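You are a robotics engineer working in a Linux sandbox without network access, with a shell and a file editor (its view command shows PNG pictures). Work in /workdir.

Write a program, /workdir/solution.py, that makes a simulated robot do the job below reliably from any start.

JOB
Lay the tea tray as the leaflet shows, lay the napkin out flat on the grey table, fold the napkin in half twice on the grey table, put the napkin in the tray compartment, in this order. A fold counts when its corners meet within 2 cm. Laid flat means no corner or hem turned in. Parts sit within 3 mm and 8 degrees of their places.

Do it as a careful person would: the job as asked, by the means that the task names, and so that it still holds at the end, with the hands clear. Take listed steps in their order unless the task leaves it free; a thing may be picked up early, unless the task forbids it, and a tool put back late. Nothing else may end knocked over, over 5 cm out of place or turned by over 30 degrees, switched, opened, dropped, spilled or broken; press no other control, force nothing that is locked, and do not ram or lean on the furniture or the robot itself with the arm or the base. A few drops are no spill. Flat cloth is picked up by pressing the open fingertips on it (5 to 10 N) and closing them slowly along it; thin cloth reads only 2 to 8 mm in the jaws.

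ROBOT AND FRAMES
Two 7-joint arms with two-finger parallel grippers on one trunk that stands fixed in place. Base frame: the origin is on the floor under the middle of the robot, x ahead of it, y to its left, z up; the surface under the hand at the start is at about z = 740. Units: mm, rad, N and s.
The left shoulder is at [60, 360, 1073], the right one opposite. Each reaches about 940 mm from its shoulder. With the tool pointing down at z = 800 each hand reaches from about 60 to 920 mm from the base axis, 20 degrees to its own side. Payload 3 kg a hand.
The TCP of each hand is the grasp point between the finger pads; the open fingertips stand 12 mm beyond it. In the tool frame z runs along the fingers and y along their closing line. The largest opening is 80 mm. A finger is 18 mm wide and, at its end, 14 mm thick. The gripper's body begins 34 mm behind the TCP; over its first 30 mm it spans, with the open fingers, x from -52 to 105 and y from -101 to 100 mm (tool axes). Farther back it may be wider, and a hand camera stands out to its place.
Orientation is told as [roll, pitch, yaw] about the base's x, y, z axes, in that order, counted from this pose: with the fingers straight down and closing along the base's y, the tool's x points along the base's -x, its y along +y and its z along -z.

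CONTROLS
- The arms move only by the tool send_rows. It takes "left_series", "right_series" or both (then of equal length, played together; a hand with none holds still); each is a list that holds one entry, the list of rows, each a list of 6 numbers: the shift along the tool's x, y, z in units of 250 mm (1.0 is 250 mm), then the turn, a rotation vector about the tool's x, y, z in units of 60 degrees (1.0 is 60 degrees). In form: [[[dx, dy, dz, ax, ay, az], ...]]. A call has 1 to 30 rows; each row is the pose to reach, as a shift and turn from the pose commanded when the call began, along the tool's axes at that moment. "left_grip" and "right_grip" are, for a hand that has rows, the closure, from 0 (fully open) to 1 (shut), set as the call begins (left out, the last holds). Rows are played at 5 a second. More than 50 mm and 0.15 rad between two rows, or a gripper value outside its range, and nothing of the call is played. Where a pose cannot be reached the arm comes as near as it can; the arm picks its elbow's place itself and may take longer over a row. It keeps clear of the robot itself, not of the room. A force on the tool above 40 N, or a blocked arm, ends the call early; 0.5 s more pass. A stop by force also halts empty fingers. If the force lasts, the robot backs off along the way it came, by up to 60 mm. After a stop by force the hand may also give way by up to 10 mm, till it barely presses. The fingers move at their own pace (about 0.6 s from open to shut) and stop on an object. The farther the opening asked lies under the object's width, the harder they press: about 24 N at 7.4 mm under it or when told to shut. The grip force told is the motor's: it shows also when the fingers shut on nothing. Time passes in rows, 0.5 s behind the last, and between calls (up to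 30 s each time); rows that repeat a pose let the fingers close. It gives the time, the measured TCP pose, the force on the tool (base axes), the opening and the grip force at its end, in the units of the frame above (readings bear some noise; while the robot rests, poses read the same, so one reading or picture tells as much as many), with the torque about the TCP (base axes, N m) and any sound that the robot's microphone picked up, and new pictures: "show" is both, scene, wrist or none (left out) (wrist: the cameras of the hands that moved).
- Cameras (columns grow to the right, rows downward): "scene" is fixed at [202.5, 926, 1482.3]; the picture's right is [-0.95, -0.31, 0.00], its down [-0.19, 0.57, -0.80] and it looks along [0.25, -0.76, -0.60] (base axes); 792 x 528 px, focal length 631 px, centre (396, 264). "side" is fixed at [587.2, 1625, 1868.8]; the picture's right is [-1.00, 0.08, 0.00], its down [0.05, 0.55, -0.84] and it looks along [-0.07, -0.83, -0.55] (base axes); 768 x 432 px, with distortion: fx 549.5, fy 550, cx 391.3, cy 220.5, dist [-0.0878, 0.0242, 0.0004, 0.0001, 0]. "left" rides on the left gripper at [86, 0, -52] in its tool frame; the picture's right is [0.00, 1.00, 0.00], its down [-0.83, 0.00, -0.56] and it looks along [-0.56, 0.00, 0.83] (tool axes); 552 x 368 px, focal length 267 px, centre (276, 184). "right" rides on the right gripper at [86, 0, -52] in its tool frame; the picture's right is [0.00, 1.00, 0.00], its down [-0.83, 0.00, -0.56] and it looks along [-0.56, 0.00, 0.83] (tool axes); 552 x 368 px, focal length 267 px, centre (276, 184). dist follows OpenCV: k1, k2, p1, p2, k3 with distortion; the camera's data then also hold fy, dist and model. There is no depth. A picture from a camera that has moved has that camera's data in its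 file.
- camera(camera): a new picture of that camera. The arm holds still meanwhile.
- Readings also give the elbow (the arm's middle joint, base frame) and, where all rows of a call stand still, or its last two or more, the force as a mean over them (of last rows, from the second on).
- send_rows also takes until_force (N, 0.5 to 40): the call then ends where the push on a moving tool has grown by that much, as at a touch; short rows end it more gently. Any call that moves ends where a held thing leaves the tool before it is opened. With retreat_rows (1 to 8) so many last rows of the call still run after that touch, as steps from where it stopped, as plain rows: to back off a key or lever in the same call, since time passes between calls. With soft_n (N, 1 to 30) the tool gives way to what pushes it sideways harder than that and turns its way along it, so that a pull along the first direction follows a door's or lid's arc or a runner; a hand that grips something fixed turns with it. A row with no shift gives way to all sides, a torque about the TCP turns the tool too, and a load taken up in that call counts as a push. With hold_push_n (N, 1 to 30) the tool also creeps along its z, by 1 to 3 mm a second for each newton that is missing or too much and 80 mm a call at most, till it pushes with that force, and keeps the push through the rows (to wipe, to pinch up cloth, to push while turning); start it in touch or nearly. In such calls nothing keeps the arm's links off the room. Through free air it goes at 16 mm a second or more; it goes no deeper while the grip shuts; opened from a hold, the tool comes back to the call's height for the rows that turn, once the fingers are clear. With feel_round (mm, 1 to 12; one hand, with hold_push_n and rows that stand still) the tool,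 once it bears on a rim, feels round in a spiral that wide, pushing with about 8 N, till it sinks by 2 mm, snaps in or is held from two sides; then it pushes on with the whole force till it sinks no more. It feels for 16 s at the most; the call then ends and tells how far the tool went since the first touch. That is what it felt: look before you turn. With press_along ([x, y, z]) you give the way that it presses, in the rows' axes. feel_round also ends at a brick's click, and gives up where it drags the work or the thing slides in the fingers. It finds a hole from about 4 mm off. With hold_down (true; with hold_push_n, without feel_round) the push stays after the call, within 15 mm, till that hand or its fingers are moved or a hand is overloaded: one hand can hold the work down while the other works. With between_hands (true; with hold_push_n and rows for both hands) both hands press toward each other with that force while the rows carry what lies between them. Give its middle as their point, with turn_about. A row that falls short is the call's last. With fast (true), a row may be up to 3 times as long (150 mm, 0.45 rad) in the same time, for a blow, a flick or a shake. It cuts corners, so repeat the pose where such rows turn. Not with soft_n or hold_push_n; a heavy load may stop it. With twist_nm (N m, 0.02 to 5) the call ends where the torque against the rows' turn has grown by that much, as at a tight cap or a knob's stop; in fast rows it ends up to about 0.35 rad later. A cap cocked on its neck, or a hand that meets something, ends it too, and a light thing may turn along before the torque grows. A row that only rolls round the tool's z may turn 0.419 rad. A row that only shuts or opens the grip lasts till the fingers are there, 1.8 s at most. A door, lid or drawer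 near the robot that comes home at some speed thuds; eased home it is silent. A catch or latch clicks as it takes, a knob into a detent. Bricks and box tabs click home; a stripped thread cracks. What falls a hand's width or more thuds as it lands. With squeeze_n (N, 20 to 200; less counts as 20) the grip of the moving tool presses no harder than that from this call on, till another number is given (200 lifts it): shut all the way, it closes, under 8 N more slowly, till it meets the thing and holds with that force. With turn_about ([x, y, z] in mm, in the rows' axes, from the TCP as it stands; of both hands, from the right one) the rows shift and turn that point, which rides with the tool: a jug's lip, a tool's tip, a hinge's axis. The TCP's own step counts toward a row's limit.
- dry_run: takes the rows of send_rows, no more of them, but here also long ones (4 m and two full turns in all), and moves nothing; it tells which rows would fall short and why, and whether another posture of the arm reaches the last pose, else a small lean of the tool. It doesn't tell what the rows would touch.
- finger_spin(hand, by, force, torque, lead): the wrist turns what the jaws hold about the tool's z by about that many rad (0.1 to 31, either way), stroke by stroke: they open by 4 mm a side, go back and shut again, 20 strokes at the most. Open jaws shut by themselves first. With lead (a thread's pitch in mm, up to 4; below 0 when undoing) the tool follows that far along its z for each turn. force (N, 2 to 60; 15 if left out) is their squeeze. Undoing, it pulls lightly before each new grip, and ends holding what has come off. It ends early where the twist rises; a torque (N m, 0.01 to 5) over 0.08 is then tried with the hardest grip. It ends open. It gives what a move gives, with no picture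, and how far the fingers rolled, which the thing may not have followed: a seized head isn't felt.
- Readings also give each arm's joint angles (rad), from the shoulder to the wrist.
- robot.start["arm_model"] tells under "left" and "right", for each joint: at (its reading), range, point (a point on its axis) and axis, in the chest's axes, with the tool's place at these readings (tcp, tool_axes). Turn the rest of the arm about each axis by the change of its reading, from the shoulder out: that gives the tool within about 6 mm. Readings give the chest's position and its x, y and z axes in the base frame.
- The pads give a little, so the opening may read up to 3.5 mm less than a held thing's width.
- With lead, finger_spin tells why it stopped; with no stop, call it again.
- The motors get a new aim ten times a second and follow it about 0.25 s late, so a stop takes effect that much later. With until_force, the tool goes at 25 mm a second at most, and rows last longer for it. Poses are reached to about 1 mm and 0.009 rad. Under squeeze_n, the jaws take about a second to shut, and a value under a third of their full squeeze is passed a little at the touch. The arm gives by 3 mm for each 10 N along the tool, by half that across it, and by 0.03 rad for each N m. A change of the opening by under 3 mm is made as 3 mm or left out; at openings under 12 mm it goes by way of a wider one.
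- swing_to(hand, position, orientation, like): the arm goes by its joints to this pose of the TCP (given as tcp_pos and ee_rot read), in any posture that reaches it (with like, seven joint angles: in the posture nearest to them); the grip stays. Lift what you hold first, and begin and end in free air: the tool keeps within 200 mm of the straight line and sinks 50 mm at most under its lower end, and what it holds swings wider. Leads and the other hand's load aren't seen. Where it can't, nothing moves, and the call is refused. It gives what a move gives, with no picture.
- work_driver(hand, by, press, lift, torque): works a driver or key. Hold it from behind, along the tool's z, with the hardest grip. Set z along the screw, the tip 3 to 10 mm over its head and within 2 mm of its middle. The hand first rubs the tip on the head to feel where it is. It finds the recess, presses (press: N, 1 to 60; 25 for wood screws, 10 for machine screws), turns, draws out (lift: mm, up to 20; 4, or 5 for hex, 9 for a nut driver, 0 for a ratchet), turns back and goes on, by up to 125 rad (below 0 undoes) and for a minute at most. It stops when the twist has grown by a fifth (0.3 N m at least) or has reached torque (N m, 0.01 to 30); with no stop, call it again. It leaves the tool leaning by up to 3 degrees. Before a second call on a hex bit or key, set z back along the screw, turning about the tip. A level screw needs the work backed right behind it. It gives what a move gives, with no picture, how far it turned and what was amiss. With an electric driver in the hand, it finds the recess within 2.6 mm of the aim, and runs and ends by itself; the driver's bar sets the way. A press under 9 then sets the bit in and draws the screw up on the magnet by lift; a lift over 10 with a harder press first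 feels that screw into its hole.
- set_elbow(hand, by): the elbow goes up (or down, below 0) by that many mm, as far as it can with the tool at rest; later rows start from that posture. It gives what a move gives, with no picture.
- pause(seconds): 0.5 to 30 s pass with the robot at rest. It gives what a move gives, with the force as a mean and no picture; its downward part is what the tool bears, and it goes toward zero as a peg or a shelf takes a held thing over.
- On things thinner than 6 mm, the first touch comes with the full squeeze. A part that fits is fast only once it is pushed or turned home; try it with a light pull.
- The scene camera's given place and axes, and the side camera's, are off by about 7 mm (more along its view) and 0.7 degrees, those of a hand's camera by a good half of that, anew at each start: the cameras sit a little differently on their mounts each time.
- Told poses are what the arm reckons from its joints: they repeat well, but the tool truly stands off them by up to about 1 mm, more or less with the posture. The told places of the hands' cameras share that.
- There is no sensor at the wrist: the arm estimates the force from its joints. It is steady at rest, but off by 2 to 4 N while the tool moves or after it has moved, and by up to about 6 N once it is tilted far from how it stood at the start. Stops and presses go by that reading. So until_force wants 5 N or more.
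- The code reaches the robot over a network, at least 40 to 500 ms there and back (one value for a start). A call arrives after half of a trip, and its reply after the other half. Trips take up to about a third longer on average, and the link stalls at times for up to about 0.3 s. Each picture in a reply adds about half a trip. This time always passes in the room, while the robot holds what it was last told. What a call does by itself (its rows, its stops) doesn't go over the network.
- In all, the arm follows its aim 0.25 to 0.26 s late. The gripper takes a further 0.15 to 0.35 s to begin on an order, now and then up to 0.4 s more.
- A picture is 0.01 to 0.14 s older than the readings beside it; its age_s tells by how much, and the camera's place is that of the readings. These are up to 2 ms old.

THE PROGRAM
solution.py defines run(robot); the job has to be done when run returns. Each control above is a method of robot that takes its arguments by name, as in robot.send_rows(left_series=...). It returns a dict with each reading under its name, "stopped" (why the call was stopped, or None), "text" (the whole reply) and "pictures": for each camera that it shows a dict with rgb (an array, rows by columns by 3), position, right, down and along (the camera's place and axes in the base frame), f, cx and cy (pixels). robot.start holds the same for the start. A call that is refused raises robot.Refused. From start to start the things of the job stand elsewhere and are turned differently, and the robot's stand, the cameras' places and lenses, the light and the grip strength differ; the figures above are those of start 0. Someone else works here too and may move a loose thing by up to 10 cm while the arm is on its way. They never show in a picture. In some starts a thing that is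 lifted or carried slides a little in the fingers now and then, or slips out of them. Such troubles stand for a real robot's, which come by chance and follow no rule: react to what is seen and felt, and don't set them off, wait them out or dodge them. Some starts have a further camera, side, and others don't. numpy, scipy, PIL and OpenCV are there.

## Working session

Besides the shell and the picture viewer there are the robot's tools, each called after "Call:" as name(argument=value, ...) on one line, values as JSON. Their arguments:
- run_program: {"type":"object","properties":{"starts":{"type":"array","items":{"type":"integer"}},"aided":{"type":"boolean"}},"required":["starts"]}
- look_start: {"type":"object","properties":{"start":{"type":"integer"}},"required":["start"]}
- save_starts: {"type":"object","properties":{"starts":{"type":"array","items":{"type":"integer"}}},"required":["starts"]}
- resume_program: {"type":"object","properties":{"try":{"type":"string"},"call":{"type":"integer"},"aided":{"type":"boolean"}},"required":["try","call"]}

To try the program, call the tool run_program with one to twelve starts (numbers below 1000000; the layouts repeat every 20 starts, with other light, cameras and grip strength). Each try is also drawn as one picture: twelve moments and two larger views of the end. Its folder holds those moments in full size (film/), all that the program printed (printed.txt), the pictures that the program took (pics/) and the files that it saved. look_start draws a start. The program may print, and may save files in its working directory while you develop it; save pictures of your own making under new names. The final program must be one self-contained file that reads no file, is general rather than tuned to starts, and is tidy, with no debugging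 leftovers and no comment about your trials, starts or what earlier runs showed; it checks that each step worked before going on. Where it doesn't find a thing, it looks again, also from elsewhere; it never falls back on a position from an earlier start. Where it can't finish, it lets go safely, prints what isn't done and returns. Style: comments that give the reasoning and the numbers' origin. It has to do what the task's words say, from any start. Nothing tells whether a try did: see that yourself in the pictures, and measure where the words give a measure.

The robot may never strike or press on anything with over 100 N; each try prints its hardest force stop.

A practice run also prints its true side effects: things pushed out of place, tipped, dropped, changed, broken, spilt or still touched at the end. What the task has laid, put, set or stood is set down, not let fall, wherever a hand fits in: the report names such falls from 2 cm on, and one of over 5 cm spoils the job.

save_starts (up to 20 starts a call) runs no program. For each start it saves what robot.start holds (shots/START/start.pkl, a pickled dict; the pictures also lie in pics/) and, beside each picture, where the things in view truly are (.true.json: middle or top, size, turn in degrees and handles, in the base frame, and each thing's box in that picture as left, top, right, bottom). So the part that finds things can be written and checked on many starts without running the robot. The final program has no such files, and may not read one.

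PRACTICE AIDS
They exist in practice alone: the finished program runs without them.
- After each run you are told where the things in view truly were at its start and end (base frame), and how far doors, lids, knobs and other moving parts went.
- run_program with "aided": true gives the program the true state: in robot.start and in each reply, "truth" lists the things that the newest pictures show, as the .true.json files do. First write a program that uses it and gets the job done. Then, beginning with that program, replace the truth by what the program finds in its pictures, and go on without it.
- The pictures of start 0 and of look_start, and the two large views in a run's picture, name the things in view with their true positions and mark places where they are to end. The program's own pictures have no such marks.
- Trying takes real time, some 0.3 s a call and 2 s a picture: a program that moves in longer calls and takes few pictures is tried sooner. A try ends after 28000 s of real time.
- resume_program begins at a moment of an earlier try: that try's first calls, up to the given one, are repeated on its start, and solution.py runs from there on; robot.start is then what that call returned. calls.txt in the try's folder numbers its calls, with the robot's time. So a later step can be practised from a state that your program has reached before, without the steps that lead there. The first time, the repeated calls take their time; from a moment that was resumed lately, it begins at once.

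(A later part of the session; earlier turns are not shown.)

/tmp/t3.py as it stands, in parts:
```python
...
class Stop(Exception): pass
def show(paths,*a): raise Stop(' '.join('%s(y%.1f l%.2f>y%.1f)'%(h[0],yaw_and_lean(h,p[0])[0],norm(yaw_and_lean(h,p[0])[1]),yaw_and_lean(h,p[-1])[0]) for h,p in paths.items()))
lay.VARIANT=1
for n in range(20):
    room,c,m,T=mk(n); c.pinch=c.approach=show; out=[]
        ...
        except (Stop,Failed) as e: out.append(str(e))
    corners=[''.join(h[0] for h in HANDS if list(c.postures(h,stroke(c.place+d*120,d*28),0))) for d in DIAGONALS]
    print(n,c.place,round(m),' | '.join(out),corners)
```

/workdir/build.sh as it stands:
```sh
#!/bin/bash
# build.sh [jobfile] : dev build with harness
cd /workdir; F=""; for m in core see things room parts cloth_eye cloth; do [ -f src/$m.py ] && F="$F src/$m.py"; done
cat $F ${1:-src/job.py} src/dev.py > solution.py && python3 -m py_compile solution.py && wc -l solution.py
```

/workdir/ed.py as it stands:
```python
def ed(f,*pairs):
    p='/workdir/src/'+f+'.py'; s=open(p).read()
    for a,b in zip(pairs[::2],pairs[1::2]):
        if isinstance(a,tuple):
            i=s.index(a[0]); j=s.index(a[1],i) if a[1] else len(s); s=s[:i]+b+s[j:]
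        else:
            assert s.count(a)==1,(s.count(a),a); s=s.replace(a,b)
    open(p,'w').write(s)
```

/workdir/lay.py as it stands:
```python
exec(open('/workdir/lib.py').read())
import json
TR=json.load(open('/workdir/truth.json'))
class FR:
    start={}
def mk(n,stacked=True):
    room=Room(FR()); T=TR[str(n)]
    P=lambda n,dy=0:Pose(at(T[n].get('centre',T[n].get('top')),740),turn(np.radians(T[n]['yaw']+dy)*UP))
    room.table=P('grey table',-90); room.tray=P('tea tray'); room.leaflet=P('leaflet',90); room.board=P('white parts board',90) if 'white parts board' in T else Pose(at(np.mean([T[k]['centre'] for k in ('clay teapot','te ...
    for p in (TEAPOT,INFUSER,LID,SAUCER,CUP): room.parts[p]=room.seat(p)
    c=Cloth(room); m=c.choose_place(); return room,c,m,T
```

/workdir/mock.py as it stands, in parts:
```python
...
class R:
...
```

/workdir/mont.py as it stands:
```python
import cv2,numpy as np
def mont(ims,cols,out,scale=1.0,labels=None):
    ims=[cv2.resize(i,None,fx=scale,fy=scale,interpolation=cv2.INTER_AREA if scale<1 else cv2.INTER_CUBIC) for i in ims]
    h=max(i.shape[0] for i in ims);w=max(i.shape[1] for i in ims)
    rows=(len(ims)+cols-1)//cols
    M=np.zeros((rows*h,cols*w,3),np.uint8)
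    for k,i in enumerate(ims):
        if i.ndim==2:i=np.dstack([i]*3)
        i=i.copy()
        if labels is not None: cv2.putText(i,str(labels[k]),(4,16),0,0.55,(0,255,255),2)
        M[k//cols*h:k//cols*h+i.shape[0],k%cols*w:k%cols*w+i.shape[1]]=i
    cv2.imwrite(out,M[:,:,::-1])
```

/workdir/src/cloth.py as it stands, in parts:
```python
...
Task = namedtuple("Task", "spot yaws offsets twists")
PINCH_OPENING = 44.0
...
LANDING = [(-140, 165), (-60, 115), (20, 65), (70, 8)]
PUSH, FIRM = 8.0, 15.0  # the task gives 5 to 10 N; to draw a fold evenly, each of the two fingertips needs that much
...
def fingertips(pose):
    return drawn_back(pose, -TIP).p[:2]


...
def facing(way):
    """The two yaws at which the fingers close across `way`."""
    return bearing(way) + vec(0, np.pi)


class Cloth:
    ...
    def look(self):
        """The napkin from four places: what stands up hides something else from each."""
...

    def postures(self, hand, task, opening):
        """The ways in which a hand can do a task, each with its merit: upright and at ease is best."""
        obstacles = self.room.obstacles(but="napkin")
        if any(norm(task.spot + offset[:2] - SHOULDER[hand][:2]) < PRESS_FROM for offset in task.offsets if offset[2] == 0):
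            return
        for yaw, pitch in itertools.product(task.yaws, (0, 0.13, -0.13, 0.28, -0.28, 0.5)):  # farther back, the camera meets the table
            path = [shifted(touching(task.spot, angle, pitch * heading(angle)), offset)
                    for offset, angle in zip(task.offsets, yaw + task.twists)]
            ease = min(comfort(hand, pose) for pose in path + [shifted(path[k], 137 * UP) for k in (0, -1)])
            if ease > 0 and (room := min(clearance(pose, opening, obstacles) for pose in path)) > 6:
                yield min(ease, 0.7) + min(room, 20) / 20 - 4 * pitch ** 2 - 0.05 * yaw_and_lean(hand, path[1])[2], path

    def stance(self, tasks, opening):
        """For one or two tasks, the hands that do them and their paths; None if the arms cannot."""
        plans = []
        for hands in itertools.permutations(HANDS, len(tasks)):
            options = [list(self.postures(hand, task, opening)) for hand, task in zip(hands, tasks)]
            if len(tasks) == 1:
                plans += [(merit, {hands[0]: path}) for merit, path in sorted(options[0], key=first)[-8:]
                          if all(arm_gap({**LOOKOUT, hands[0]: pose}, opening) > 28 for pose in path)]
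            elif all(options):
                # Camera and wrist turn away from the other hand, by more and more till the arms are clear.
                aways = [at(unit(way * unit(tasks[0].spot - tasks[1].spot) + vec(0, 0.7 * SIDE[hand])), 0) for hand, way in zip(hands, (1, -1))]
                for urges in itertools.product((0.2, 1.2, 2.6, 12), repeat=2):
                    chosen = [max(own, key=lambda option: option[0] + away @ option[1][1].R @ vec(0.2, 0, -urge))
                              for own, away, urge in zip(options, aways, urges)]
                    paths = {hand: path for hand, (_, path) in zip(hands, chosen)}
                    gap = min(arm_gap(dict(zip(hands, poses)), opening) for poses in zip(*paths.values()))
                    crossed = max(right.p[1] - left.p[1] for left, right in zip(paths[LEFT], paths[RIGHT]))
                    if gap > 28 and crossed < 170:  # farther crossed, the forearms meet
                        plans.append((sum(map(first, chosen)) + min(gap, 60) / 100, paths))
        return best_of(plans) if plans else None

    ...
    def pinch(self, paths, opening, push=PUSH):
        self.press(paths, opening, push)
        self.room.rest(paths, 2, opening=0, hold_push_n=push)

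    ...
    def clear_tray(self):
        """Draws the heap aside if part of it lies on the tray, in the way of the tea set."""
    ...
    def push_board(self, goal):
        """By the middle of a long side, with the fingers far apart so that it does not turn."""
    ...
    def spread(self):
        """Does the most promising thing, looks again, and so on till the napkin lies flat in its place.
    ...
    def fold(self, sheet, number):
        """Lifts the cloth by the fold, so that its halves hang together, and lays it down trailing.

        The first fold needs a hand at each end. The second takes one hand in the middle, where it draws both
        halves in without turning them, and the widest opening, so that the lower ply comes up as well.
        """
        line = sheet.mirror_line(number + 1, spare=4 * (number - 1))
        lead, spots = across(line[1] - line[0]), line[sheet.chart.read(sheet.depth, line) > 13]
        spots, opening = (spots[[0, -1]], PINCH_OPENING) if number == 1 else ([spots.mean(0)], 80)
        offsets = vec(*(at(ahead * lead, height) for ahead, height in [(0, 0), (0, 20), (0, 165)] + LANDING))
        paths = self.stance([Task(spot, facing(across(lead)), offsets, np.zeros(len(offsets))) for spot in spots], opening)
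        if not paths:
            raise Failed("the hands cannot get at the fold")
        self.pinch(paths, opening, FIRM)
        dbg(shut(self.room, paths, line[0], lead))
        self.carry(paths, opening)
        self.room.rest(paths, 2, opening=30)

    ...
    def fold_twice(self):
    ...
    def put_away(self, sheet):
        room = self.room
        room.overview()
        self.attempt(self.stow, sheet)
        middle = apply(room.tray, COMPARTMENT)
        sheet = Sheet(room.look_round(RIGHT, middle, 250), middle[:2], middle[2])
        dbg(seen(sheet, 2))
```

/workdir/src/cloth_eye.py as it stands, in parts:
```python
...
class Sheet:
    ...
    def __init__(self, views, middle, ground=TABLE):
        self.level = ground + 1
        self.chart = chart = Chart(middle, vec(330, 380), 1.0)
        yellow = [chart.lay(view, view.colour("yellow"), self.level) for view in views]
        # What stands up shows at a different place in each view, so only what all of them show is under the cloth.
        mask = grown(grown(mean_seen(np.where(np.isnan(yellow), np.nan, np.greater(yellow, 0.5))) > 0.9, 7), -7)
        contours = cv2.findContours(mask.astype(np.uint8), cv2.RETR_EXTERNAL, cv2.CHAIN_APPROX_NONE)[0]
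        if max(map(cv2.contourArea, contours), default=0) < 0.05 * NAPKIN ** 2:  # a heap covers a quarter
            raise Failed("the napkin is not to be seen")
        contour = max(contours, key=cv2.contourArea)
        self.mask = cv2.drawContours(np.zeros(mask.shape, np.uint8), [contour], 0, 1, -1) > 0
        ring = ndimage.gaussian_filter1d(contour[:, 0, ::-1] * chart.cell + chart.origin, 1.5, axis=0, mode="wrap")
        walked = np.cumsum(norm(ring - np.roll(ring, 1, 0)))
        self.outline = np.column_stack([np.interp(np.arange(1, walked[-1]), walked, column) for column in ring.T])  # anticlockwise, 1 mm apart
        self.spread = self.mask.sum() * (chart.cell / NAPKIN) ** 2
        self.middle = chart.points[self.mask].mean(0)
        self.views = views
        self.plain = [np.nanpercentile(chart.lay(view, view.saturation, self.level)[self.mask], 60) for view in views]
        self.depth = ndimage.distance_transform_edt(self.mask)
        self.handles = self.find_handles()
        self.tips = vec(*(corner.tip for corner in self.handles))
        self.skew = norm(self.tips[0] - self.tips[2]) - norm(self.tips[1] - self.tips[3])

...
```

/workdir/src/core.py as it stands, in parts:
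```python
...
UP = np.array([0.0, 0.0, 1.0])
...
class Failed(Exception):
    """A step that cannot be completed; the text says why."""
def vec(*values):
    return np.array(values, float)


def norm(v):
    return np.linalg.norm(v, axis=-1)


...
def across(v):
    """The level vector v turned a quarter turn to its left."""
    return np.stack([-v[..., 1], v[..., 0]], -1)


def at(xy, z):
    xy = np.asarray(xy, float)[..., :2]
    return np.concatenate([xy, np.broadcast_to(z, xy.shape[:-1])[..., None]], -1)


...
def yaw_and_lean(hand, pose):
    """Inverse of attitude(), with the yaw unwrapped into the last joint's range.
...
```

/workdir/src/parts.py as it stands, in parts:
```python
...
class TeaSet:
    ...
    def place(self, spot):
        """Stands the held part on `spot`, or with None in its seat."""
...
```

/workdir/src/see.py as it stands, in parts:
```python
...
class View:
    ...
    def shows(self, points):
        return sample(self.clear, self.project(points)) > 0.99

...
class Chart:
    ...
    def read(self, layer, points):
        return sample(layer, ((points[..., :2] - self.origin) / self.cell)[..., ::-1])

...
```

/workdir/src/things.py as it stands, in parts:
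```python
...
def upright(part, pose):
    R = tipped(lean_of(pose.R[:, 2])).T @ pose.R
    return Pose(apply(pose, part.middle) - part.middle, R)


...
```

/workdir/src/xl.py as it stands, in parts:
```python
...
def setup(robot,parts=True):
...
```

```bash
cd /workdir; python3 - <<'E'
from ed import ed
ed('cloth',("        lead, spots = across(line[1] - line[0])","        self.pinch(paths, opening, FIRM)"),
'''        lead, line = across(line[1] - line[0]), line[sheet.chart.read(sheet.depth, line) > 13]
        offsets = vec(*(at(ahead * lead, height) for ahead, height in [(0, 0), (0, 20), (0, 165)] + LANDING))
        # Beside the tea set or under its shoulder a hand has to move in from the hem to stand upright.
        ends = [line[[a, -1 - b]] for a, b in itertools.product((0, 35, 70), repeat=2)]
        choices, opening = (ends, PINCH_OPENING) if number == 1 else ([[line.mean(0)]], 80)
        stances = [self.stance([Task(spot, facing(across(lead)), offsets, np.zeros(len(offsets))) for spot in spots], opening)
                   for spots in choices]
        if not any(stances):
            raise Failed("the hands cannot get at the fold")
        paths = min(filter(None, stances), key=lambda paths: sum(max(round(norm(path[0].R[:2, 2]), 2), 0.15) for path in paths.values()))
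''')
s=open('/tmp/t3.py').read().replace("'%s(y%.1f l%.2f>y%.1f)'%(h[0],yaw_and_lean(h,p[0])[0],norm(yaw_and_lean(h,p[0])[1]),yaw_and_lean(h,p[-1])[0])","'%s(%.0f y%.1f l%.2f)'%(h[0],fingertips(p[0])[1]-c.place[1],yaw_and_lean(h,p[0])[0],norm(yaw_and_lean(h,p[0])[1]))").replace(",corners)",")"); open('/tmp/t3.py','w').write(s)
E
python3 /tmp/t3.py | sed 's/ l0.00//g' | sed 's/by [0-9]* |[^|]*//'; ./build.sh; python3 mock.py 025_2 | tail; cat - <<'E' | ./x.sh
def run(robot):
    room,c=setup(robot); room.overview=lambda:0; c.clear_tray(); c.board_home=room.board; c.push_board(room.board.p+vec(0,50,0)); c.spread=c.look; c.put_away(c.fold_twice())
E
python3 mock.py 044_14 135 | tail; grep -E "^(FAILED|SHUT|BOARD|REL|CLEAR)" /tmp/m_start14/out.txt; ./build.sh
```

```text
0 [546. 128.] 26 - | r(-113 y1.6 l0.13) l(148 y-1.6 l0.13) | l(4 y0.0) | l(-34 y0.0)
1 [540. 104.] 4 | r(-113 y1.6 l0.13) l(148 y-1.6 l0.13) | l(4 y0.0) | r(-34 y0.0 l0.28)
2 [546.  86.] 33 - | r(-148 y1.6 l0.13) l(148 y-1.6) | l(4 y0.0) | r(-34 y3.1)
3 [504. 146.] 25 - | r(-148 y1.6) l(148 y-1.6) | l(4 y0.0) | r(-34 y3.1)
4 [528. 116.] 28 - | r(-148 y1.6) l(148 y-1.6) | l(4 y0.0) | r(-34 y3.1)
5 [498. 116.] -7 | r(-148 y1.6) l(148 y-1.6) | l(4 y-0.0) | r(-34 y0.0 l0.13)
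6 [486. 122.] 26 - | r(-78 y1.6) l(148 y-1.6 l0.13) | l(4 y0.0) | r(-34 y3.1)
7 [450. 236.] -6 | r(-78 y1.6) l(148 y-1.6 l0.13) | l(4 y0.0) | r(-34 y3.1)
8 [504.  32.] 25 - | r(-78 y1.6) l(148 y-1.6 l0.13) | l(4 y0.0) | r(-34 y3.1)
9 [546. 206.] -11 | r(-78 y1.6 l0.13) l(148 y-1.6) | l(4 y0.0) | r(-34 y0.0)
10 [498. 110.] 15 | r(-148 y1.6) l(148 y-1.6) | l(4 y0.0) | l(-34 y-0.0)
11 [552. 188.] 6 | r(-148 y1.6 l0.13) l(148 y-1.6) | l(4 y-0.0) | r(-34 y0.0 l0.13)
12 [534. 260.] -5 | the hands cannot get at the fold | l(4 y-0.0) | l(-34 y-3.1)
13 [480. -46.] 27 - | r(-148 y1.6) l(148 y-1.6) | r(4 y0.0) | r(-34 y3.1)
14 [540. 134.] 28 - | r(-148 y1.6) l(148 y-1.6) | l(4 y-0.0) | r(-34 y0.0)
15 [564. 176.] 20 | r(-148 y1.6 l0.13) l(148 y-1.6) | l(4 y-0.0) | r(-34 y3.1)
16 [480.  38.] 26 - | r(-148 y1.6) l(148 y-1.6) | l(4 y0.0) | r(-34 y0.0)
17 [462.   8.] 25 - | r(-148 y1.6) l(148 y-1.6) | l(4 y0.0) | r(-34 y0.0 l0.13)
18 [540.  80.] 35 - | r(-148 y1.6) l(148 y-1.6) | l(4 y0.0) | r(-34 y0.0 l0.13)
19 [528. 164.] 8 | r(-113 y1.6 l0.13) l(148 y-1.6 l0.13) | l(4 y0.0) | r(-34 y0.0 l0.28)
1951 solution.py
Not done: the teapot is not in its place: the tea tray is not to be seen
calls 52 time 46 ok
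1959 solution.py
                                                                                                                                                              ~~~~~~~~~~~~^^
  File "/workdir/solution.py", line 1837, in fold_twice
    sheet = self.look()
  File "/workdir/solution.py", line 1492, in look
    sheet = Sheet(views, self.place)
  File "/workdir/solution.py", line 1344, in __init__
    raise Failed("the napkin is not to be seen")
Failed: the napkin is not to be seen


CLEAR 26.6
SHUT ['r', 'l'] off [-0.0, 0.0] w [2, 2] draw [0, -3, -6, -2] lat [-20, 17, 19, -18]
REL1 [8, 3] [5, 3]
SHUT ['l'] off [-0.0] w [2] draw [-6, -4, -2, -1] lat [30, 29, -20, -26]
1951 solution.py
numpy/lib/_nanfunctions_impl.py:1406: RuntimeWarning: All-NaN slice encountered
  return _nanquantile_unchecked(
```

```bash
cd /workdir; python3 - <<'E'
from ed import ed
ed('cloth',("        offsets = vec(*(at(ahead * lead, height) for ahead, height in [(0, 0), (0, 20), (0, 165)] + LANDING))","        self.pinch(paths, opening, FIRM)"),
'''        # Beside the tea set or under its shoulder a hand has to move in from the hem to stand upright.
        ends = [line[[a, -1 - b]] for a, b in itertools.product((0, 35, 70), repeat=2)]
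        choices, opening = (ends, PINCH_OPENING) if number == 1 else ([[line.mean(0)]], 80)
        for lean, spots, farther in itertools.product((0.13, 0.5), choices, (0, 40, -40)):
            offsets = vec(0 * UP, 20 * UP, 165 * UP, *(at((ahead + farther) * lead, height) for ahead, height in LANDING))
            if paths := self.stance([Task(spot, facing(across(lead)), offsets, np.zeros(len(offsets))) for spot in spots], opening, lean):
                break
        else:
            raise Failed("the hands cannot get at the fold")
''',
"def postures(self, hand, task, opening):","def postures(self, hand, task, opening, lean):",
"""        for yaw, pitch in itertools.product(task.yaws, (0, 0.13, -0.13, 0.28, -0.28, 0.5)):  # farther back, the camera meets the table
""","""        pitches = vec(0, 0.13, -0.13, 0.28, -0.28, 0.5)  # farther back, the camera meets the table
        for yaw, pitch in itertools.product(task.yaws, pitches[abs(pitches) <= lean]):
""",
"def stance(self, tasks, opening):","def stance(self, tasks, opening, lean=0.5):",
"self.postures(hand, task, opening))","self.postures(hand, task, opening, lean))")
ed('cloth_eye',"        self.views = views\n","        self.views = views = [view for view in views if view.shows(at(self.middle, self.level))] or views\n")
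s=open('/tmp/t3.py').read().replace("d*28),0))","d*28),0,0.5))").replace("range(20)","map(int,sys.argv[1:])"); open('/tmp/t3.py','w').write(s)
E
grep -n "def shows" -A6 src/see.py; python3 /tmp/t3.py 12 9 7 0;  cat - <<'E' | ./x.sh
def run(robot):
    room,c=setup(robot); room.overview=lambda:0; c.put_away(c.look())
E
python3 mock.py 044_4 168 | tail -5; grep -E "^(FAILED|SHUT|BOARD|REL|CLEAR)" /tmp/m_start4/out.txt; cat - <<'E' | ./x.sh
def run(robot):
    room,c=setup(robot); c.spread()
E
python3 mock.py 044_2 160 | tail -3; grep -E "^DO" /tmp/m_start2/out.txt | head -14 | cut -c1-140;  ./build.sh
```

```text
108:    def shows(self, points):
109-        return sample(self.clear, self.project(points)) > 0.99
110-
111-    def colour(self, name):
112-        if name == "green":
113-            return self.clear & (self.greenness > 0.09)
114-        if name == "black":
12 [534. 260.] -5 by 70 | l(99 y-1.6 l0.00) | r(-113 y1.6 l0.13) l(148 y-1.6 l0.13) | l(4 y-0.0 l0.00) | l(-34 y-3.1 l0.00)
9 [546. 206.] -11 by 95 | l(89 y-1.7 l0.00) | r(-113 y1.6 l0.13) l(148 y-1.6 l0.00) | l(4 y0.0 l0.00) | r(-34 y0.0 l0.00)
7 [450. 236.] -6 by 105 | l(125 y-1.9 l0.13) | r(-78 y1.6 l0.00) l(148 y-1.6 l0.13) | l(4 y0.0 l0.00) | r(-34 y3.1 l0.00)
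0 [546. 128.] 26 - | r(-113 y1.6 l0.13) l(148 y-1.6 l0.13) | l(4 y0.0 l0.00) | l(-34 y0.0 l0.00)
1960 solution.py
calls 13 time 3 ok
SHUT ['r'] off [0.0] w [2] draw [1, 1, -1, 0] lat [2, 1, -2, -14]
REL back [3, 1, 10, -15] side [9, 6, -9, -5] max 25 top 778
1960 solution.py
Failed: the napkin does not lie flat


DO drag (0, 3) 70.2 ['left', 'right'] [([691.0, 203.0], [1.0, 30.0]), ([692.0, -38.0], [0.0, -24.0])]
DO drag (1, 'pleat', 1) 31.5 ['left', 'right'] [([674.0, 199.0], [-0.0, 25.0]), ([676.0, -48.0], [0.0, -25.0])]
DO drag (3, 'pleat', 1) 31.5 ['right', 'left'] [([670.0, -51.0], [-0.0, -25.0]), ([673.0, 197.0], [0.0, 25.0])]
DO drag (0, 3) 67.3 ['left', 'right'] [([693.0, 231.0], [-0.0, 1.0]), ([709.0, -10.0], [3.0, -55.0])]
DO skim 1 30.2 ['left'] [([631.0, 207.0], [-5.0, 70.0])]
DO skim 2 27.2 ['left'] [([612.0, 210.0], [-4.0, 70.0])]
DO tweak 1 23.8 ['left'] [([618.0, 218.0], [0.0, 0.0])]
DO drag (2, 'pleat', 1) 22 ['left', 'right'] [([607.0, 238.0], [-1.0, 17.0]), ([631.0, -30.0], [1.0, -17.0])]
DO drag (0, 2) 27.1 ['left', 'right'] [([701.0, 222.0], [-9.0, 4.0]), ([416.0, -44.0], [-16.0, -15.0])]
DO drag (0, 3) 58 ['left', 'right'] [([702.0, 222.0], [-0.0, 11.0]), ([716.0, -24.0], [0.0, -40.0])]
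DO skim 0 25.2 ['left'] [([662.0, 68.0], [70.0, 1.0])]
DO drag (1, 'pleat', 1) 29 ['left', 'right'] [([680.0, 225.0], [-1.0, 24.0]), ([699.0, -28.0], [1.0, -24.0])]
DO drag (3, 'pleat', 1) 28.5 ['right', 'left'] [([693.0, -28.0], [1.0, -23.0]), ([673.0, 226.0], [-1.0, 23.0])]
DO drag square 19.8 ['left', 'right'] [([699.0, 219.0], [6.0, 6.0]), ([422.0, -40.0], [-6.0, -6.0])]
1952 solution.py
```

```bash
cd /workdir; python3 - <<'E'
from ed import ed
ed('cloth','yield 10 * share + width / 2, self.drag, (part % 4, "pleat", share), [','yield 10 * share + most / 2, self.drag, ("pleat", abs(outward).argmax(), share), [')
E
./build.sh
```

```text
1952 solution.py
```

Call:
run_program(starts=[0,7,9,12,5,16,21,26,28,30,31,35], aided=true)

```text
start 0: the program ran to its end; ended at 403 s after 287 calls; force stops 0; side effects: none; picture: runs/053_start0/film.png
truly, at the start (base frame, mm): tea tray middle [492.0, -179.0, 752.0], turned -89.0 degrees; clay teapot middle [611.0, 401.0, 779.0], turned -172.0 degrees; tea infuser middle [497.0, 479.0, 773.0], turned -85.0 degrees; teapot lid middle [504.0, 396.0, 763.0], turned -85.0 degrees; cup saucer middle [372.0, 362.0, 754.0], turned -96.0 degrees; tea cup middle [591.0, 510.0, 769.0], turned 15.0 degrees; napkin middle [588.0, 83.0, 757.0], its own corners [[500.0, 80.0, 741.0], [551.0, 176.0, 741.0], [639.0, 157.0, 741.0], [620.0, -52.0, 741.0]], 27% lying open; grey table top [635.0, 58.0, 740.0], turned 90.0 degrees; tray compartment top [437.0, -179.0, 748.0], turned -89.0 degrees; leaflet middle [835.0, 147.0, 873.0], turned -86.0 degrees; white parts board middle [515.0, 439.0, 744.0], turned -85.0 degrees
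truly, at the end (base frame, mm): tea tray middle [492.0, -179.0, 752.0], turned -89.0 degrees; clay teapot middle [595.0, -134.0, 779.0], turned -90.0 degrees; tea infuser middle [595.0, -134.0, 795.0], turned -160.0 degrees; teapot lid middle [595.0, -133.0, 828.0], turned -154.0 degrees; cup saucer middle [372.0, 362.0, 754.0], turned -96.0 degrees; tea cup middle [591.0, 510.0, 769.0], turned 15.0 degrees; napkin middle [588.0, 83.0, 757.0], its own corners [[500.0, 80.0, 741.0], [551.0, 176.0, 741.0], [639.0, 157.0, 741.0], [620.0, -52.0, 741.0]], 27% lying open; grey table top [635.0, 58.0, 740.0], turned 90.0 degrees; tray compartment top [437.0, -179.0, 748.0], turned -89.0 degrees; white parts board middle [515.0, 439.0, 744.0], turned -85.0 degrees
truly, parts that move: pizza box left lid wing turns from 90 (shut) to 0 (open) degrees: 0 at the start, 0 to 0 on the way, 0 at the end; pizza box left back ear turns from 90 (shut) to 0 (open) degrees: 0 at the start, 0 to 0 on the way, 0 at the end; pizza box left front ear turns from 90 (shut) to 0 (open) degrees: 0 at the start, 0 to 0 on the way, 0 at the end
Not done: the saucer is not in its place: no hand can take it as it lies

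start 7: the program ran to its end; ended at 986 s after 526 calls; force stops 0; side effects: none; picture: runs/053_start7/film.png
truly, at the start (base frame, mm): tea tray middle [424.0, -111.0, 752.0], turned 0.0 degrees; clay teapot middle [548.0, 509.0, 779.0], turned 75.0 degrees; tea infuser middle [470.0, 407.0, 773.0], turned 103.0 degrees; teapot lid middle [398.0, 429.0, 763.0], turned -111.0 degrees; cup saucer middle [320.0, 457.0, 756.0], turned -111.0 degrees; tea cup middle [324.0, 557.0, 769.0], turned -177.0 degrees; napkin middle [521.0, 92.0, 763.0], its own corners [[422.0, 74.0, 741.0], [471.0, 165.0, 741.0], [546.0, 147.0, 742.0], [569.0, -15.0, 745.0]], 24% lying open; grey table top [585.0, 108.0, 740.0], turned 90.0 degrees; tray compartment top [424.0, -166.0, 748.0], turned 0.0 degrees; leaflet middle [743.0, 182.0, 873.0], turned -86.0 degrees; white parts board middle [427.0, 463.0, 744.0], turned -111.0 degrees
truly, at the end (base frame, mm): tea tray middle [424.0, -111.0, 752.0], turned 0.0 degrees; clay teapot middle [381.0, -5.0, 779.0], turned -2.0 degrees; tea infuser middle [382.0, -4.0, 795.0], turned 71.0 degrees; teapot lid middle [382.0, -4.0, 828.0], turned 147.0 degrees; cup saucer middle [498.0, -5.0, 756.0], turned 57.0 degrees; tea cup middle [498.0, -5.0, 776.0], turned 2.0 degrees; napkin middle [476.0, 200.0, 745.0], its own corners [[541.0, 288.0, 741.0], [501.0, 289.0, 747.0], [550.0, 286.0, 745.0], [548.0, 285.0, 741.0]], 26% lying open; grey table top [585.0, 108.0, 740.0], turned 90.0 degrees; tray compartment top [425.0, -166.0, 748.0], turned 0.0 degrees; white parts board middle [428.0, 464.0, 744.0], turned -111.0 degrees; leaflet middle [743.0, 182.0, 873.0], turned -86.0 degrees
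truly, parts that move: pizza box left lid wing turns from 90 (shut) to 0 (open) degrees: 0 at the start, 0 to 0 on the way, 0 at the end; pizza box left back ear turns from 90 (shut) to 0 (open) degrees: 0 at the start, 0 to 0 on the way, 0 at the end; pizza box left side turns from 90 (shut) to 0 (open) degrees: 0 at the start, 0 to 0 on the way, 0 at the end; pizza box left front ear turns from 90 (shut) to 0 (open) degrees: 0 at the start, 0 to 0 on the way, 0 at the end; pizza box lid turns from 90 (shut) to 0 (open) degrees: 0 at the start, 0 to 0 on the way, 0 at the end

start 9: the program ran to its end; ended at 381 s after 242 calls; force stops 0; side effects: none; picture: runs/053_start9/film.png
truly, at the start (base frame, mm): tea tray middle [555.0, -164.0, 752.0], turned -9.0 degrees; clay teapot middle [640.0, 440.0, 779.0], turned -161.0 degrees; tea infuser middle [505.0, 494.0, 773.0], turned -93.0 degrees; teapot lid middle [504.0, 364.0, 763.0], turned -95.0 degrees; cup saucer middle [394.0, 376.0, 756.0], turned -177.0 degrees; tea cup middle [344.0, 508.0, 761.0], turned 109.0 degrees; napkin middle [533.0, 80.0, 761.0], its own corners [[443.0, 61.0, 741.0], [469.0, 163.0, 741.0], [546.0, 149.0, 742.0], [555.0, -34.0, 749.0]], 26% lying open; grey table top [635.0, 58.0, 740.0], turned 90.0 degrees; tray compartment top [547.0, -218.0, 748.0], turned -9.0 degrees; white parts board middle [523.0, 404.0, 744.0], turned -95.0 degrees; leaflet middle [827.0, -11.0, 873.0], turned -92.0 degrees
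truly, at the end (base frame, mm): tea tray middle [555.0, -164.0, 752.0], turned -9.0 degrees; clay teapot middle [640.0, 440.0, 779.0], turned -161.0 degrees; tea infuser middle [505.0, 494.0, 773.0], turned -93.0 degrees; teapot lid middle [504.0, 364.0, 763.0], turned -95.0 degrees; cup saucer middle [394.0, 376.0, 756.0], turned -177.0 degrees; tea cup middle [344.0, 508.0, 761.0], turned 109.0 degrees; napkin middle [548.0, 135.0, 756.0], its own corners [[460.0, 58.0, 741.0], [446.0, 182.0, 741.0], [562.0, 223.0, 743.0], [577.0, 24.0, 741.0]], 30% lying open; grey table top [635.0, 58.0, 740.0], turned 90.0 degrees; tray compartment top [547.0, -218.0, 748.0], turned -9.0 degrees; white parts board middle [523.0, 404.0, 744.0], turned -95.0 degrees
Not done: the teapot is not in its place: it is not where the fingers came to take it

start 12: the program ran to its end; ended at 1186 s after 714 calls; force stops 1, the hardest at 40 N; side effects: none; picture: runs/053_start12/film.png
truly, at the start (base frame, mm): tea tray middle [502.0, -114.0, 752.0], turned -54.0 degrees; clay teapot middle [607.0, 414.0, 779.0], turned 92.0 degrees; tea infuser middle [565.0, 594.0, 764.0], turned -18.0 degrees; teapot lid middle [502.0, 471.0, 763.0], turned 125.0 degrees; cup saucer middle [410.0, 405.0, 756.0], turned 7.0 degrees; tea cup middle [451.0, 585.0, 763.0], turned -4.0 degrees; napkin middle [521.0, 111.0, 762.0], its own corners [[441.0, 86.0, 741.0], [476.0, 185.0, 741.0], [568.0, 174.0, 746.0], [552.0, 5.0, 757.0]], 23% lying open; grey table top [635.0, 108.0, 740.0], turned 90.0 degrees; tray compartment top [457.0, -147.0, 748.0], turned -54.0 degrees; white parts board middle [511.0, 468.0, 744.0], turned -90.0 degrees; leaflet middle [837.0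, 39.0, 873.0], turned -85.0 degrees
truly, at the end (base frame, mm): tea tray middle [502.0, -114.0, 752.0], turned -54.0 degrees; clay teapot middle [560.0, -17.0, 779.0], turned -53.0 degrees; tea infuser middle [560.0, -18.0, 795.0], turned 61.0 degrees; teapot lid middle [560.0, -17.0, 828.0], turned 57.0 degrees; cup saucer middle [630.0, -112.0, 756.0], turned 25.0 degrees; tea cup middle [630.0, -112.0, 776.0], turned -86.0 degrees; napkin middle [403.0, -99.0, 759.0], its own corners [[358.0, 38.0, 741.0], [469.0, -34.0, 749.0], [418.0, -35.0, 756.0], [294.0, -85.0, 745.0]], 31% lying open; grey table top [635.0, 108.0, 740.0], turned 90.0 degrees; tray compartment top [457.0, -147.0, 748.0], turned -54.0 degrees; white parts board middle [512.0, 555.0, 744.0], turned -88.0 degrees
Not done: the hands do not get down to the napkin

start 5: the program ran to its end; ended at 534 s after 304 calls; force stops 0; side effects: none; picture: runs/053_start5/film.png
truly, at the start (base frame, mm): tea tray middle [496.0, -260.0, 752.0], turned 162.0 degrees; clay teapot middle [588.0, 400.0, 779.0], turned 129.0 degrees; tea infuser middle [579.0, 284.0, 773.0], turned 11.0 degrees; teapot lid middle [445.0, 289.0, 763.0], turned -94.0 degrees; cup saucer middle [316.0, 293.0, 755.0], turned 77.0 degrees; tea cup middle [375.0, 416.0, 769.0], turned -124.0 degrees; napkin middle [473.0, 58.0, 758.0], its own corners [[386.0, 35.0, 741.0], [428.0, 132.0, 741.0], [512.0, 125.0, 741.0], [511.0, -63.0, 741.0]], 25% lying open; grey table top [585.0, 8.0, 740.0], turned 90.0 degrees; tray compartment top [513.0, -208.0, 748.0], turned 162.0 degrees; white parts board middle [463.0, 329.0, 744.0], turned -94.0 degrees; leaflet middle [795.0, -62.0, 873.0], turned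 -86.0 degrees
truly, at the end (base frame, mm): tea tray middle [496.0, -260.0, 752.0], turned 162.0 degrees; clay teapot middle [504.0, -371.0, 779.0], turned 163.0 degrees; tea infuser middle [504.0, -371.0, 795.0], turned -79.0 degrees; teapot lid middle [504.0, -372.0, 828.0], turned 160.0 degrees; cup saucer middle [316.0, 293.0, 755.0], turned 77.0 degrees; tea cup middle [375.0, 416.0, 769.0], turned -124.0 degrees; napkin middle [473.0, 58.0, 758.0], its own corners [[386.0, 35.0, 741.0], [428.0, 132.0, 741.0], [512.0, 125.0, 741.0], [511.0, -63.0, 741.0]], 25% lying open; grey table top [585.0, 8.0, 740.0], turned 90.0 degrees; tray compartment top [513.0, -208.0, 748.0], turned 162.0 degrees; white parts board middle [463.0, 329.0, 744.0], turned -94.0 degrees; leaflet middle [795.0, -62.0, 873.0], turned -86.0 degrees
Not done: the saucer is not in its place: no hand can take it as it lies

start 16: the program ran to its end; ended at 332 s after 204 calls; force stops 0; side effects: none; picture: runs/053_start16/film.png
truly, at the start (base frame, mm): tea tray middle [548.0, -278.0, 752.0], turned -83.0 degrees; clay teapot middle [599.0, 439.0, 779.0], turned -78.0 degrees; tea infuser middle [478.0, 567.0, 764.0], turned -96.0 degrees; teapot lid middle [487.0, 422.0, 763.0], turned 174.0 degrees; cup saucer middle [339.0, 409.0, 753.0], turned -19.0 degrees; tea cup middle [400.0, 524.0, 769.0], turned 75.0 degrees; napkin middle [521.0, 157.0, 758.0], its own corners [[442.0, 133.0, 741.0], [479.0, 235.0, 741.0], [588.0, 213.0, 741.0], [569.0, 46.0, 741.0]], 23% lying open; grey table top [635.0, 108.0, 740.0], turned 90.0 degrees; tray compartment top [494.0, -285.0, 748.0], turned -83.0 degrees; leaflet middle [762.0, 125.0, 873.0], turned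 -90.0 degrees; white parts board middle [496.0, 441.0, 744.0], turned -97.0 degrees; pizza box left back ear middle [684.0, 217.0, 1521.0], turned to 0.0 degrees (shut 90.0, open 0.0)
truly, at the end (base frame, mm): tea tray middle [548.0, -278.0, 752.0], turned -83.0 degrees; clay teapot middle [647.0, -222.0, 779.0], turned -82.0 degrees; tea infuser middle [316.0, 12.0, 765.0], turned 10.0 degrees; teapot lid middle [487.0, 422.0, 763.0], turned 174.0 degrees; cup saucer middle [339.0, 409.0, 753.0], turned -19.0 degrees; tea cup middle [400.0, 524.0, 769.0], turned 75.0 degrees; napkin middle [521.0, 157.0, 758.0], its own corners [[442.0, 133.0, 741.0], [479.0, 235.0, 741.0], [588.0, 213.0, 741.0], [569.0, 46.0, 741.0]], 23% lying open; grey table top [635.0, 108.0, 740.0], turned 90.0 degrees; tray compartment top [494.0, -285.0, 748.0], turned -83.0 degrees; white parts board middle [496.0, 441.0, 744.0], turned -97.0 degrees; leaflet middle [762.0, 125.0, 873.0], turned -90.0 degrees
truly, parts that move: pizza box left back ear turns from 90 (shut) to 0 (open) degrees: 0 at the start, 0 to 0 on the way, 0 at the end; pizza box left lid wing turns from 90 (shut) to 0 (open) degrees: 0 at the start, 0 to 0 on the way, 0 at the end
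Not done: the infuser is not in its place: no hand can take it as it lies

start 21: the program ran to its end; ended at 461 s after 275 calls; force stops 0; side effects: none; picture: runs/053_start21/film.png
truly, at the start (base frame, mm): tea tray middle [511.0, -281.0, 752.0], turned -25.0 degrees; clay teapot middle [584.0, 367.0, 779.0], turned -108.0 degrees; tea infuser middle [455.0, 380.0, 773.0], turned 112.0 degrees; teapot lid middle [477.0, 290.0, 763.0], turned -89.0 degrees; cup saucer middle [345.0, 311.0, 754.0], turned 179.0 degrees; tea cup middle [371.0, 412.0, 769.0], turned 14.0 degrees; napkin middle [556.0, -19.0, 758.0], its own corners [[464.0, -42.0, 741.0], [479.0, 62.0, 741.0], [580.0, 59.0, 741.0], [571.0, -129.0, 762.0]], 27% lying open; grey table top [635.0, -42.0, 740.0], turned 90.0 degrees; tray compartment top [488.0, -330.0, 748.0], turned -25.0 degrees; white parts board middle [491.0, 333.0, 744.0], turned -89.0 degrees; leaflet middle [825.0, 5.0, 873.0], turned -96.0 degrees
truly, at the end (base frame, mm): tea tray middle [511.0, -281.0, 752.0], turned -25.0 degrees; clay teapot middle [517.0, -167.0, 779.0], turned -25.0 degrees; tea infuser middle [517.0, -166.0, 795.0], turned 65.0 degrees; teapot lid middle [516.0, -165.0, 828.0], turned -148.0 degrees; cup saucer middle [345.0, 311.0, 754.0], turned 179.0 degrees; tea cup middle [371.0, 412.0, 769.0], turned 14.0 degrees; napkin middle [556.0, -19.0, 758.0], its own corners [[464.0, -42.0, 741.0], [479.0, 62.0, 741.0], [580.0, 59.0, 741.0], [571.0, -129.0, 762.0]], 27% lying open; grey table top [635.0, -42.0, 740.0], turned 90.0 degrees; tray compartment top [488.0, -330.0, 748.0], turned -25.0 degrees; white parts board middle [491.0, 333.0, 744.0], turned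 -89.0 degrees
Not done: the saucer is not in its place: no hand can take it as it lies

start 26: the program ran to its end; ended at 979 s after 597 calls; force stops 0; side effects: none; picture: runs/053_start26/film.png
truly, at the start (base frame, mm): tea tray middle [522.0, -230.0, 752.0], turned 1.0 degrees; clay teapot middle [619.0, 446.0, 779.0], turned 166.0 degrees; tea infuser middle [468.0, 464.0, 773.0], turned -90.0 degrees; teapot lid middle [469.0, 380.0, 763.0], turned -90.0 degrees; cup saucer middle [349.0, 388.0, 756.0], turned 112.0 degrees; tea cup middle [395.0, 476.0, 769.0], turned -143.0 degrees; napkin middle [560.0, 68.0, 760.0], its own corners [[468.0, 49.0, 741.0], [513.0, 143.0, 741.0], [602.0, 132.0, 741.0], [583.0, -52.0, 741.0]], 27% lying open; grey table top [635.0, 58.0, 740.0], turned 90.0 degrees; tray compartment top [523.0, -285.0, 748.0], turned 1.0 degrees; leaflet middle [769.0, 78.0, 873.0], turned -89.0 degrees; white parts board middle [483.0, 422.0, 744.0], turned -90.0 degrees
truly, at the end (base frame, mm): tea tray middle [523.0, -230.0, 752.0], turned 1.0 degrees; clay teapot middle [479.0, -126.0, 779.0], turned -2.0 degrees; tea infuser middle [479.0, -126.0, 795.0], turned -177.0 degrees; teapot lid middle [479.0, -125.0, 828.0], turned -163.0 degrees; cup saucer middle [595.0, -123.0, 756.0], turned 37.0 degrees; tea cup middle [595.0, -124.0, 776.0], turned -145.0 degrees; napkin middle [520.0, -279.0, 755.0], its own corners [[607.0, -347.0, 749.0], [608.0, -326.0, 756.0], [589.0, -364.0, 749.0], [585.0, -335.0, 749.0]], 24% lying open; grey table top [635.0, 58.0, 740.0], turned 90.0 degrees; tray compartment top [524.0, -285.0, 748.0], turned 1.0 degrees; white parts board middle [483.0, 422.0,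 744.0], turned -90.0 degrees
truly, parts that move: pizza box left lid wing turns from 90 (shut) to 0 (open) degrees: 0 at the start, 0 to 0 on the way, 0 at the end

start 28: the program ran to its end; ended at 1158 s after 618 calls; force stops 2, the hardest at 62 N; side effects: none; picture: runs/053_start28/film.png
truly, at the start (base frame, mm): tea tray middle [464.0, -320.0, 752.0], turned -3.0 degrees; clay teapot middle [594.0, 345.0, 779.0], turned 176.0 degrees; tea infuser middle [494.0, 237.0, 773.0], turned -77.0 degrees; teapot lid middle [589.0, 235.0, 763.0], turned 156.0 degrees; cup saucer middle [386.0, 255.0, 756.0], turned 158.0 degrees; tea cup middle [415.0, 401.0, 769.0], turned -160.0 degrees; napkin middle [468.0, 31.0, 763.0], its own corners [[393.0, 3.0, 741.0], [431.0, 103.0, 742.0], [495.0, 117.0, 742.0], [518.0, -91.0, 743.0]], 25% lying open; grey table top [585.0, -42.0, 740.0], turned 90.0 degrees; tray compartment top [462.0, -375.0, 748.0], turned -3.0 degrees; leaflet middle [793.0, -51.0, 873.0], turned -94.0 degrees; white parts board middle [492.0, 321.0, 744.0], turned -97.0 degrees
truly, at the end (base frame, mm): tea tray middle [465.0, -319.0, 752.0], turned -3.0 degrees; clay teapot middle [429.0, -214.0, 779.0], turned 0.0 degrees; tea infuser middle [429.0, -213.0, 795.0], turned -140.0 degrees; teapot lid middle [429.0, -212.0, 828.0], turned 114.0 degrees; cup saucer middle [545.0, -220.0, 756.0], turned 156.0 degrees; tea cup middle [544.0, -220.0, 776.0], turned 62.0 degrees; napkin middle [491.0, -373.0, 759.0], its own corners [[533.0, -459.0, 749.0], [546.0, -447.0, 753.0], [519.0, -461.0, 764.0], [532.0, -449.0, 749.0]], 16% lying open; grey table top [585.0, -42.0, 740.0], turned 90.0 degrees; tray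 compartment top [462.0, -373.0, 748.0], turned -3.0 degrees; white parts board middle [492.0, 321.0, 744.0], turned -97.0 degrees; leaflet middle [793.0, -51.0, 873.0], turned -94.0 degrees
truly, parts that move: pizza box left lid wing turns from 90 (shut) to 0 (open) degrees: 0 at the start, 0 to 0 on the way, 0 at the end; pizza box left side turns from 90 (shut) to 0 (open) degrees: 0 at the start, 0 to 0 on the way, 0 at the end; pizza box lid flap turns from 90 (shut) to 0 (open) degrees: 0 at the start, 0 to 0 on the way, 0 at the end

start 30: the program ran to its end; ended at 508 s after 317 calls; force stops 0; side effects: none; picture: runs/053_start30/film.png
truly, at the start (base frame, mm): tea tray middle [466.0, -241.0, 752.0], turned -109.0 degrees; clay teapot middle [570.0, 398.0, 779.0], turned -30.0 degrees; tea infuser middle [433.0, 413.0, 773.0], turned -92.0 degrees; teapot lid middle [431.0, 329.0, 763.0], turned -92.0 degrees; cup saucer middle [299.0, 300.0, 754.0], turned 27.0 degrees; tea cup middle [362.0, 439.0, 769.0], turned -81.0 degrees; napkin middle [432.0, -5.0, 760.0], its own corners [[351.0, -35.0, 741.0], [351.0, 61.0, 741.0], [450.0, 67.0, 741.0], [492.0, -125.0, 771.0]], 25% lying open; grey table top [585.0, 8.0, 740.0], turned 90.0 degrees; tray compartment top [414.0, -222.0, 748.0], turned -109.0 degrees; leaflet middle [798.0, 17.0, 873.0], turned -85.0 degrees; white parts board middle [447.0, 371.0, 744.0], turned -92.0 degrees
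truly, at the end (base frame, mm): tea tray middle [466.0, -241.0, 752.0], turned -109.0 degrees; clay teapot middle [577.0, -236.0, 779.0], turned -110.0 degrees; tea infuser middle [577.0, -234.0, 795.0], turned -156.0 degrees; teapot lid middle [576.0, -233.0, 828.0], turned -165.0 degrees; cup saucer middle [299.0, 300.0, 754.0], turned 27.0 degrees; tea cup middle [362.0, 439.0, 769.0], turned -81.0 degrees; napkin middle [433.0, 6.0, 757.0], its own corners [[351.0, -35.0, 741.0], [350.0, 61.0, 741.0], [444.0, 79.0, 741.0], [483.0, -92.0, 742.0]], 25% lying open; grey table top [585.0, 8.0, 740.0], turned 90.0 degrees; tray compartment top [414.0, -222.0, 748.0], turned -109.0 degrees; white parts board middle [447.0, 371.0, 744.0], turned -92.0 degrees
Not done: the saucer is not in its place: no hand can take it as it lies

start 31: the program ran to its end; ended at 382 s after 226 calls; force stops 0; side effects: none; picture: runs/053_start31/film.png
truly, at the start (base frame, mm): tea tray middle [508.0, -183.0, 752.0], turned 118.0 degrees; clay teapot middle [625.0, 332.0, 777.0], turned 77.0 degrees; tea infuser middle [584.0, 501.0, 773.0], turned -174.0 degrees; teapot lid middle [458.0, 317.0, 761.0], turned -103.0 degrees; cup saucer middle [379.0, 373.0, 756.0], turned -90.0 degrees; tea cup middle [367.0, 499.0, 769.0], turned -32.0 degrees; napkin middle [575.0, 106.0, 763.0], its own corners [[494.0, 90.0, 741.0], [553.0, 167.0, 742.0], [643.0, 160.0, 741.0], [620.0, -22.0, 741.0]], 25% lying open; grey table top [635.0, 58.0, 740.0], turned 90.0 degrees; tray compartment top [557.0, -157.0, 748.0], turned 118.0 degrees; leaflet middle [844.0, -5.0, 873.0], turned -87.0 degrees; white parts board middle [477.0, 417.0, 744.0], turned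 -90.0 degrees
truly, at the end (base frame, mm): tea tray middle [508.0, -183.0, 752.0], turned 118.0 degrees; clay teapot middle [437.0, -268.0, 779.0], turned 118.0 degrees; tea infuser middle [437.0, -269.0, 795.0], turned 103.0 degrees; teapot lid middle [458.0, 317.0, 761.0], turned -103.0 degrees; cup saucer middle [379.0, 373.0, 756.0], turned -90.0 degrees; tea cup middle [367.0, 499.0, 769.0], turned -32.0 degrees; napkin middle [575.0, 106.0, 763.0], its own corners [[494.0, 90.0, 741.0], [553.0, 167.0, 742.0], [643.0, 160.0, 741.0], [620.0, -22.0, 741.0]], 25% lying open; grey table top [635.0, 58.0, 740.0], turned 90.0 degrees; tray compartment top [557.0, -157.0, 748.0], turned 118.0 degrees; white parts board middle [477.0, 417.0, 744.0], turned -90.0 degrees
truly, parts that move: pizza box left lid wing turns from 90 (shut) to 0 (open) degrees: 0 at the start, 0 to 0 on the way, 0 at the end; pizza box left back ear turns from 90 (shut) to 0 (open) degrees: 0 at the start, 0 to 0 on the way, 0 at the end; pizza box left front ear turns from 90 (shut) to 0 (open) degrees: 0 at the start, 0 to 0 on the way, 0 at the end
Not done: the lid is not in its place: no hand can take it as it lies

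start 35: the program ran to its end; ended at 424 s after 242 calls; force stops 0; side effects: none; picture: runs/053_start35/film.png
truly, at the start (base frame, mm): tea tray middle [543.0, -220.0, 752.0], turned 27.0 degrees; clay teapot middle [643.0, 421.0, 779.0], turned 1.0 degrees; tea infuser middle [507.0, 497.0, 773.0], turned -94.0 degrees; teapot lid middle [518.0, 345.0, 761.0], turned 13.0 degrees; cup saucer middle [430.0, 351.0, 756.0], turned 11.0 degrees; tea cup middle [414.0, 512.0, 769.0], turned -64.0 degrees; napkin middle [566.0, 38.0, 761.0], its own corners [[479.0, 20.0, 741.0], [519.0, 121.0, 741.0], [591.0, 111.0, 741.0], [595.0, -98.0, 766.0]], 28% lying open; grey table top [635.0, 58.0, 740.0], turned 90.0 degrees; tray compartment top [567.0, -269.0, 748.0], turned 27.0 degrees; leaflet middle [855.0, 0.0, 873.0], turned -94.0 degrees; white parts board middle [525.0, 446.0, 744.0], turned -80.0 degrees; pizza box left lid wing middle [693.0, 276.0, 1521.0], turned to 0.0 degrees (shut 90.0, open 0.0)
truly, at the end (base frame, mm): tea tray middle [543.0, -220.0, 752.0], turned 27.0 degrees; clay teapot middle [457.0, -145.0, 779.0], turned 26.0 degrees; tea infuser middle [457.0, -145.0, 795.0], turned -167.0 degrees; teapot lid middle [518.0, 345.0, 761.0], turned 13.0 degrees; cup saucer middle [430.0, 351.0, 756.0], turned 11.0 degrees; tea cup middle [414.0, 512.0, 769.0], turned -64.0 degrees; napkin middle [563.0, 63.0, 757.0], its own corners [[479.0, 17.0, 741.0], [504.0, 123.0, 741.0], [566.0, 140.0, 741.0], [627.0, -46.0, 741.0]], 28% lying open; grey table top [635.0, 58.0, 740.0], turned 90.0 degrees; tray compartment top [567.0, -269.0, 748.0], turned 27.0 degrees; white parts board middle [525.0, 446.0, 744.0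], turned -80.0 degrees
truly, parts that move: pizza box left lid wing turns from 90 (shut) to 0 (open) degrees: 0 at the start, 0 to 0 on the way, 0 at the end; pizza box left back ear turns from 90 (shut) to 0 (open) degrees: 0 at the start, 0 to 0 on the way, 0 at the end
Not done: the lid is not in its place: no hand can take it as it lies
```

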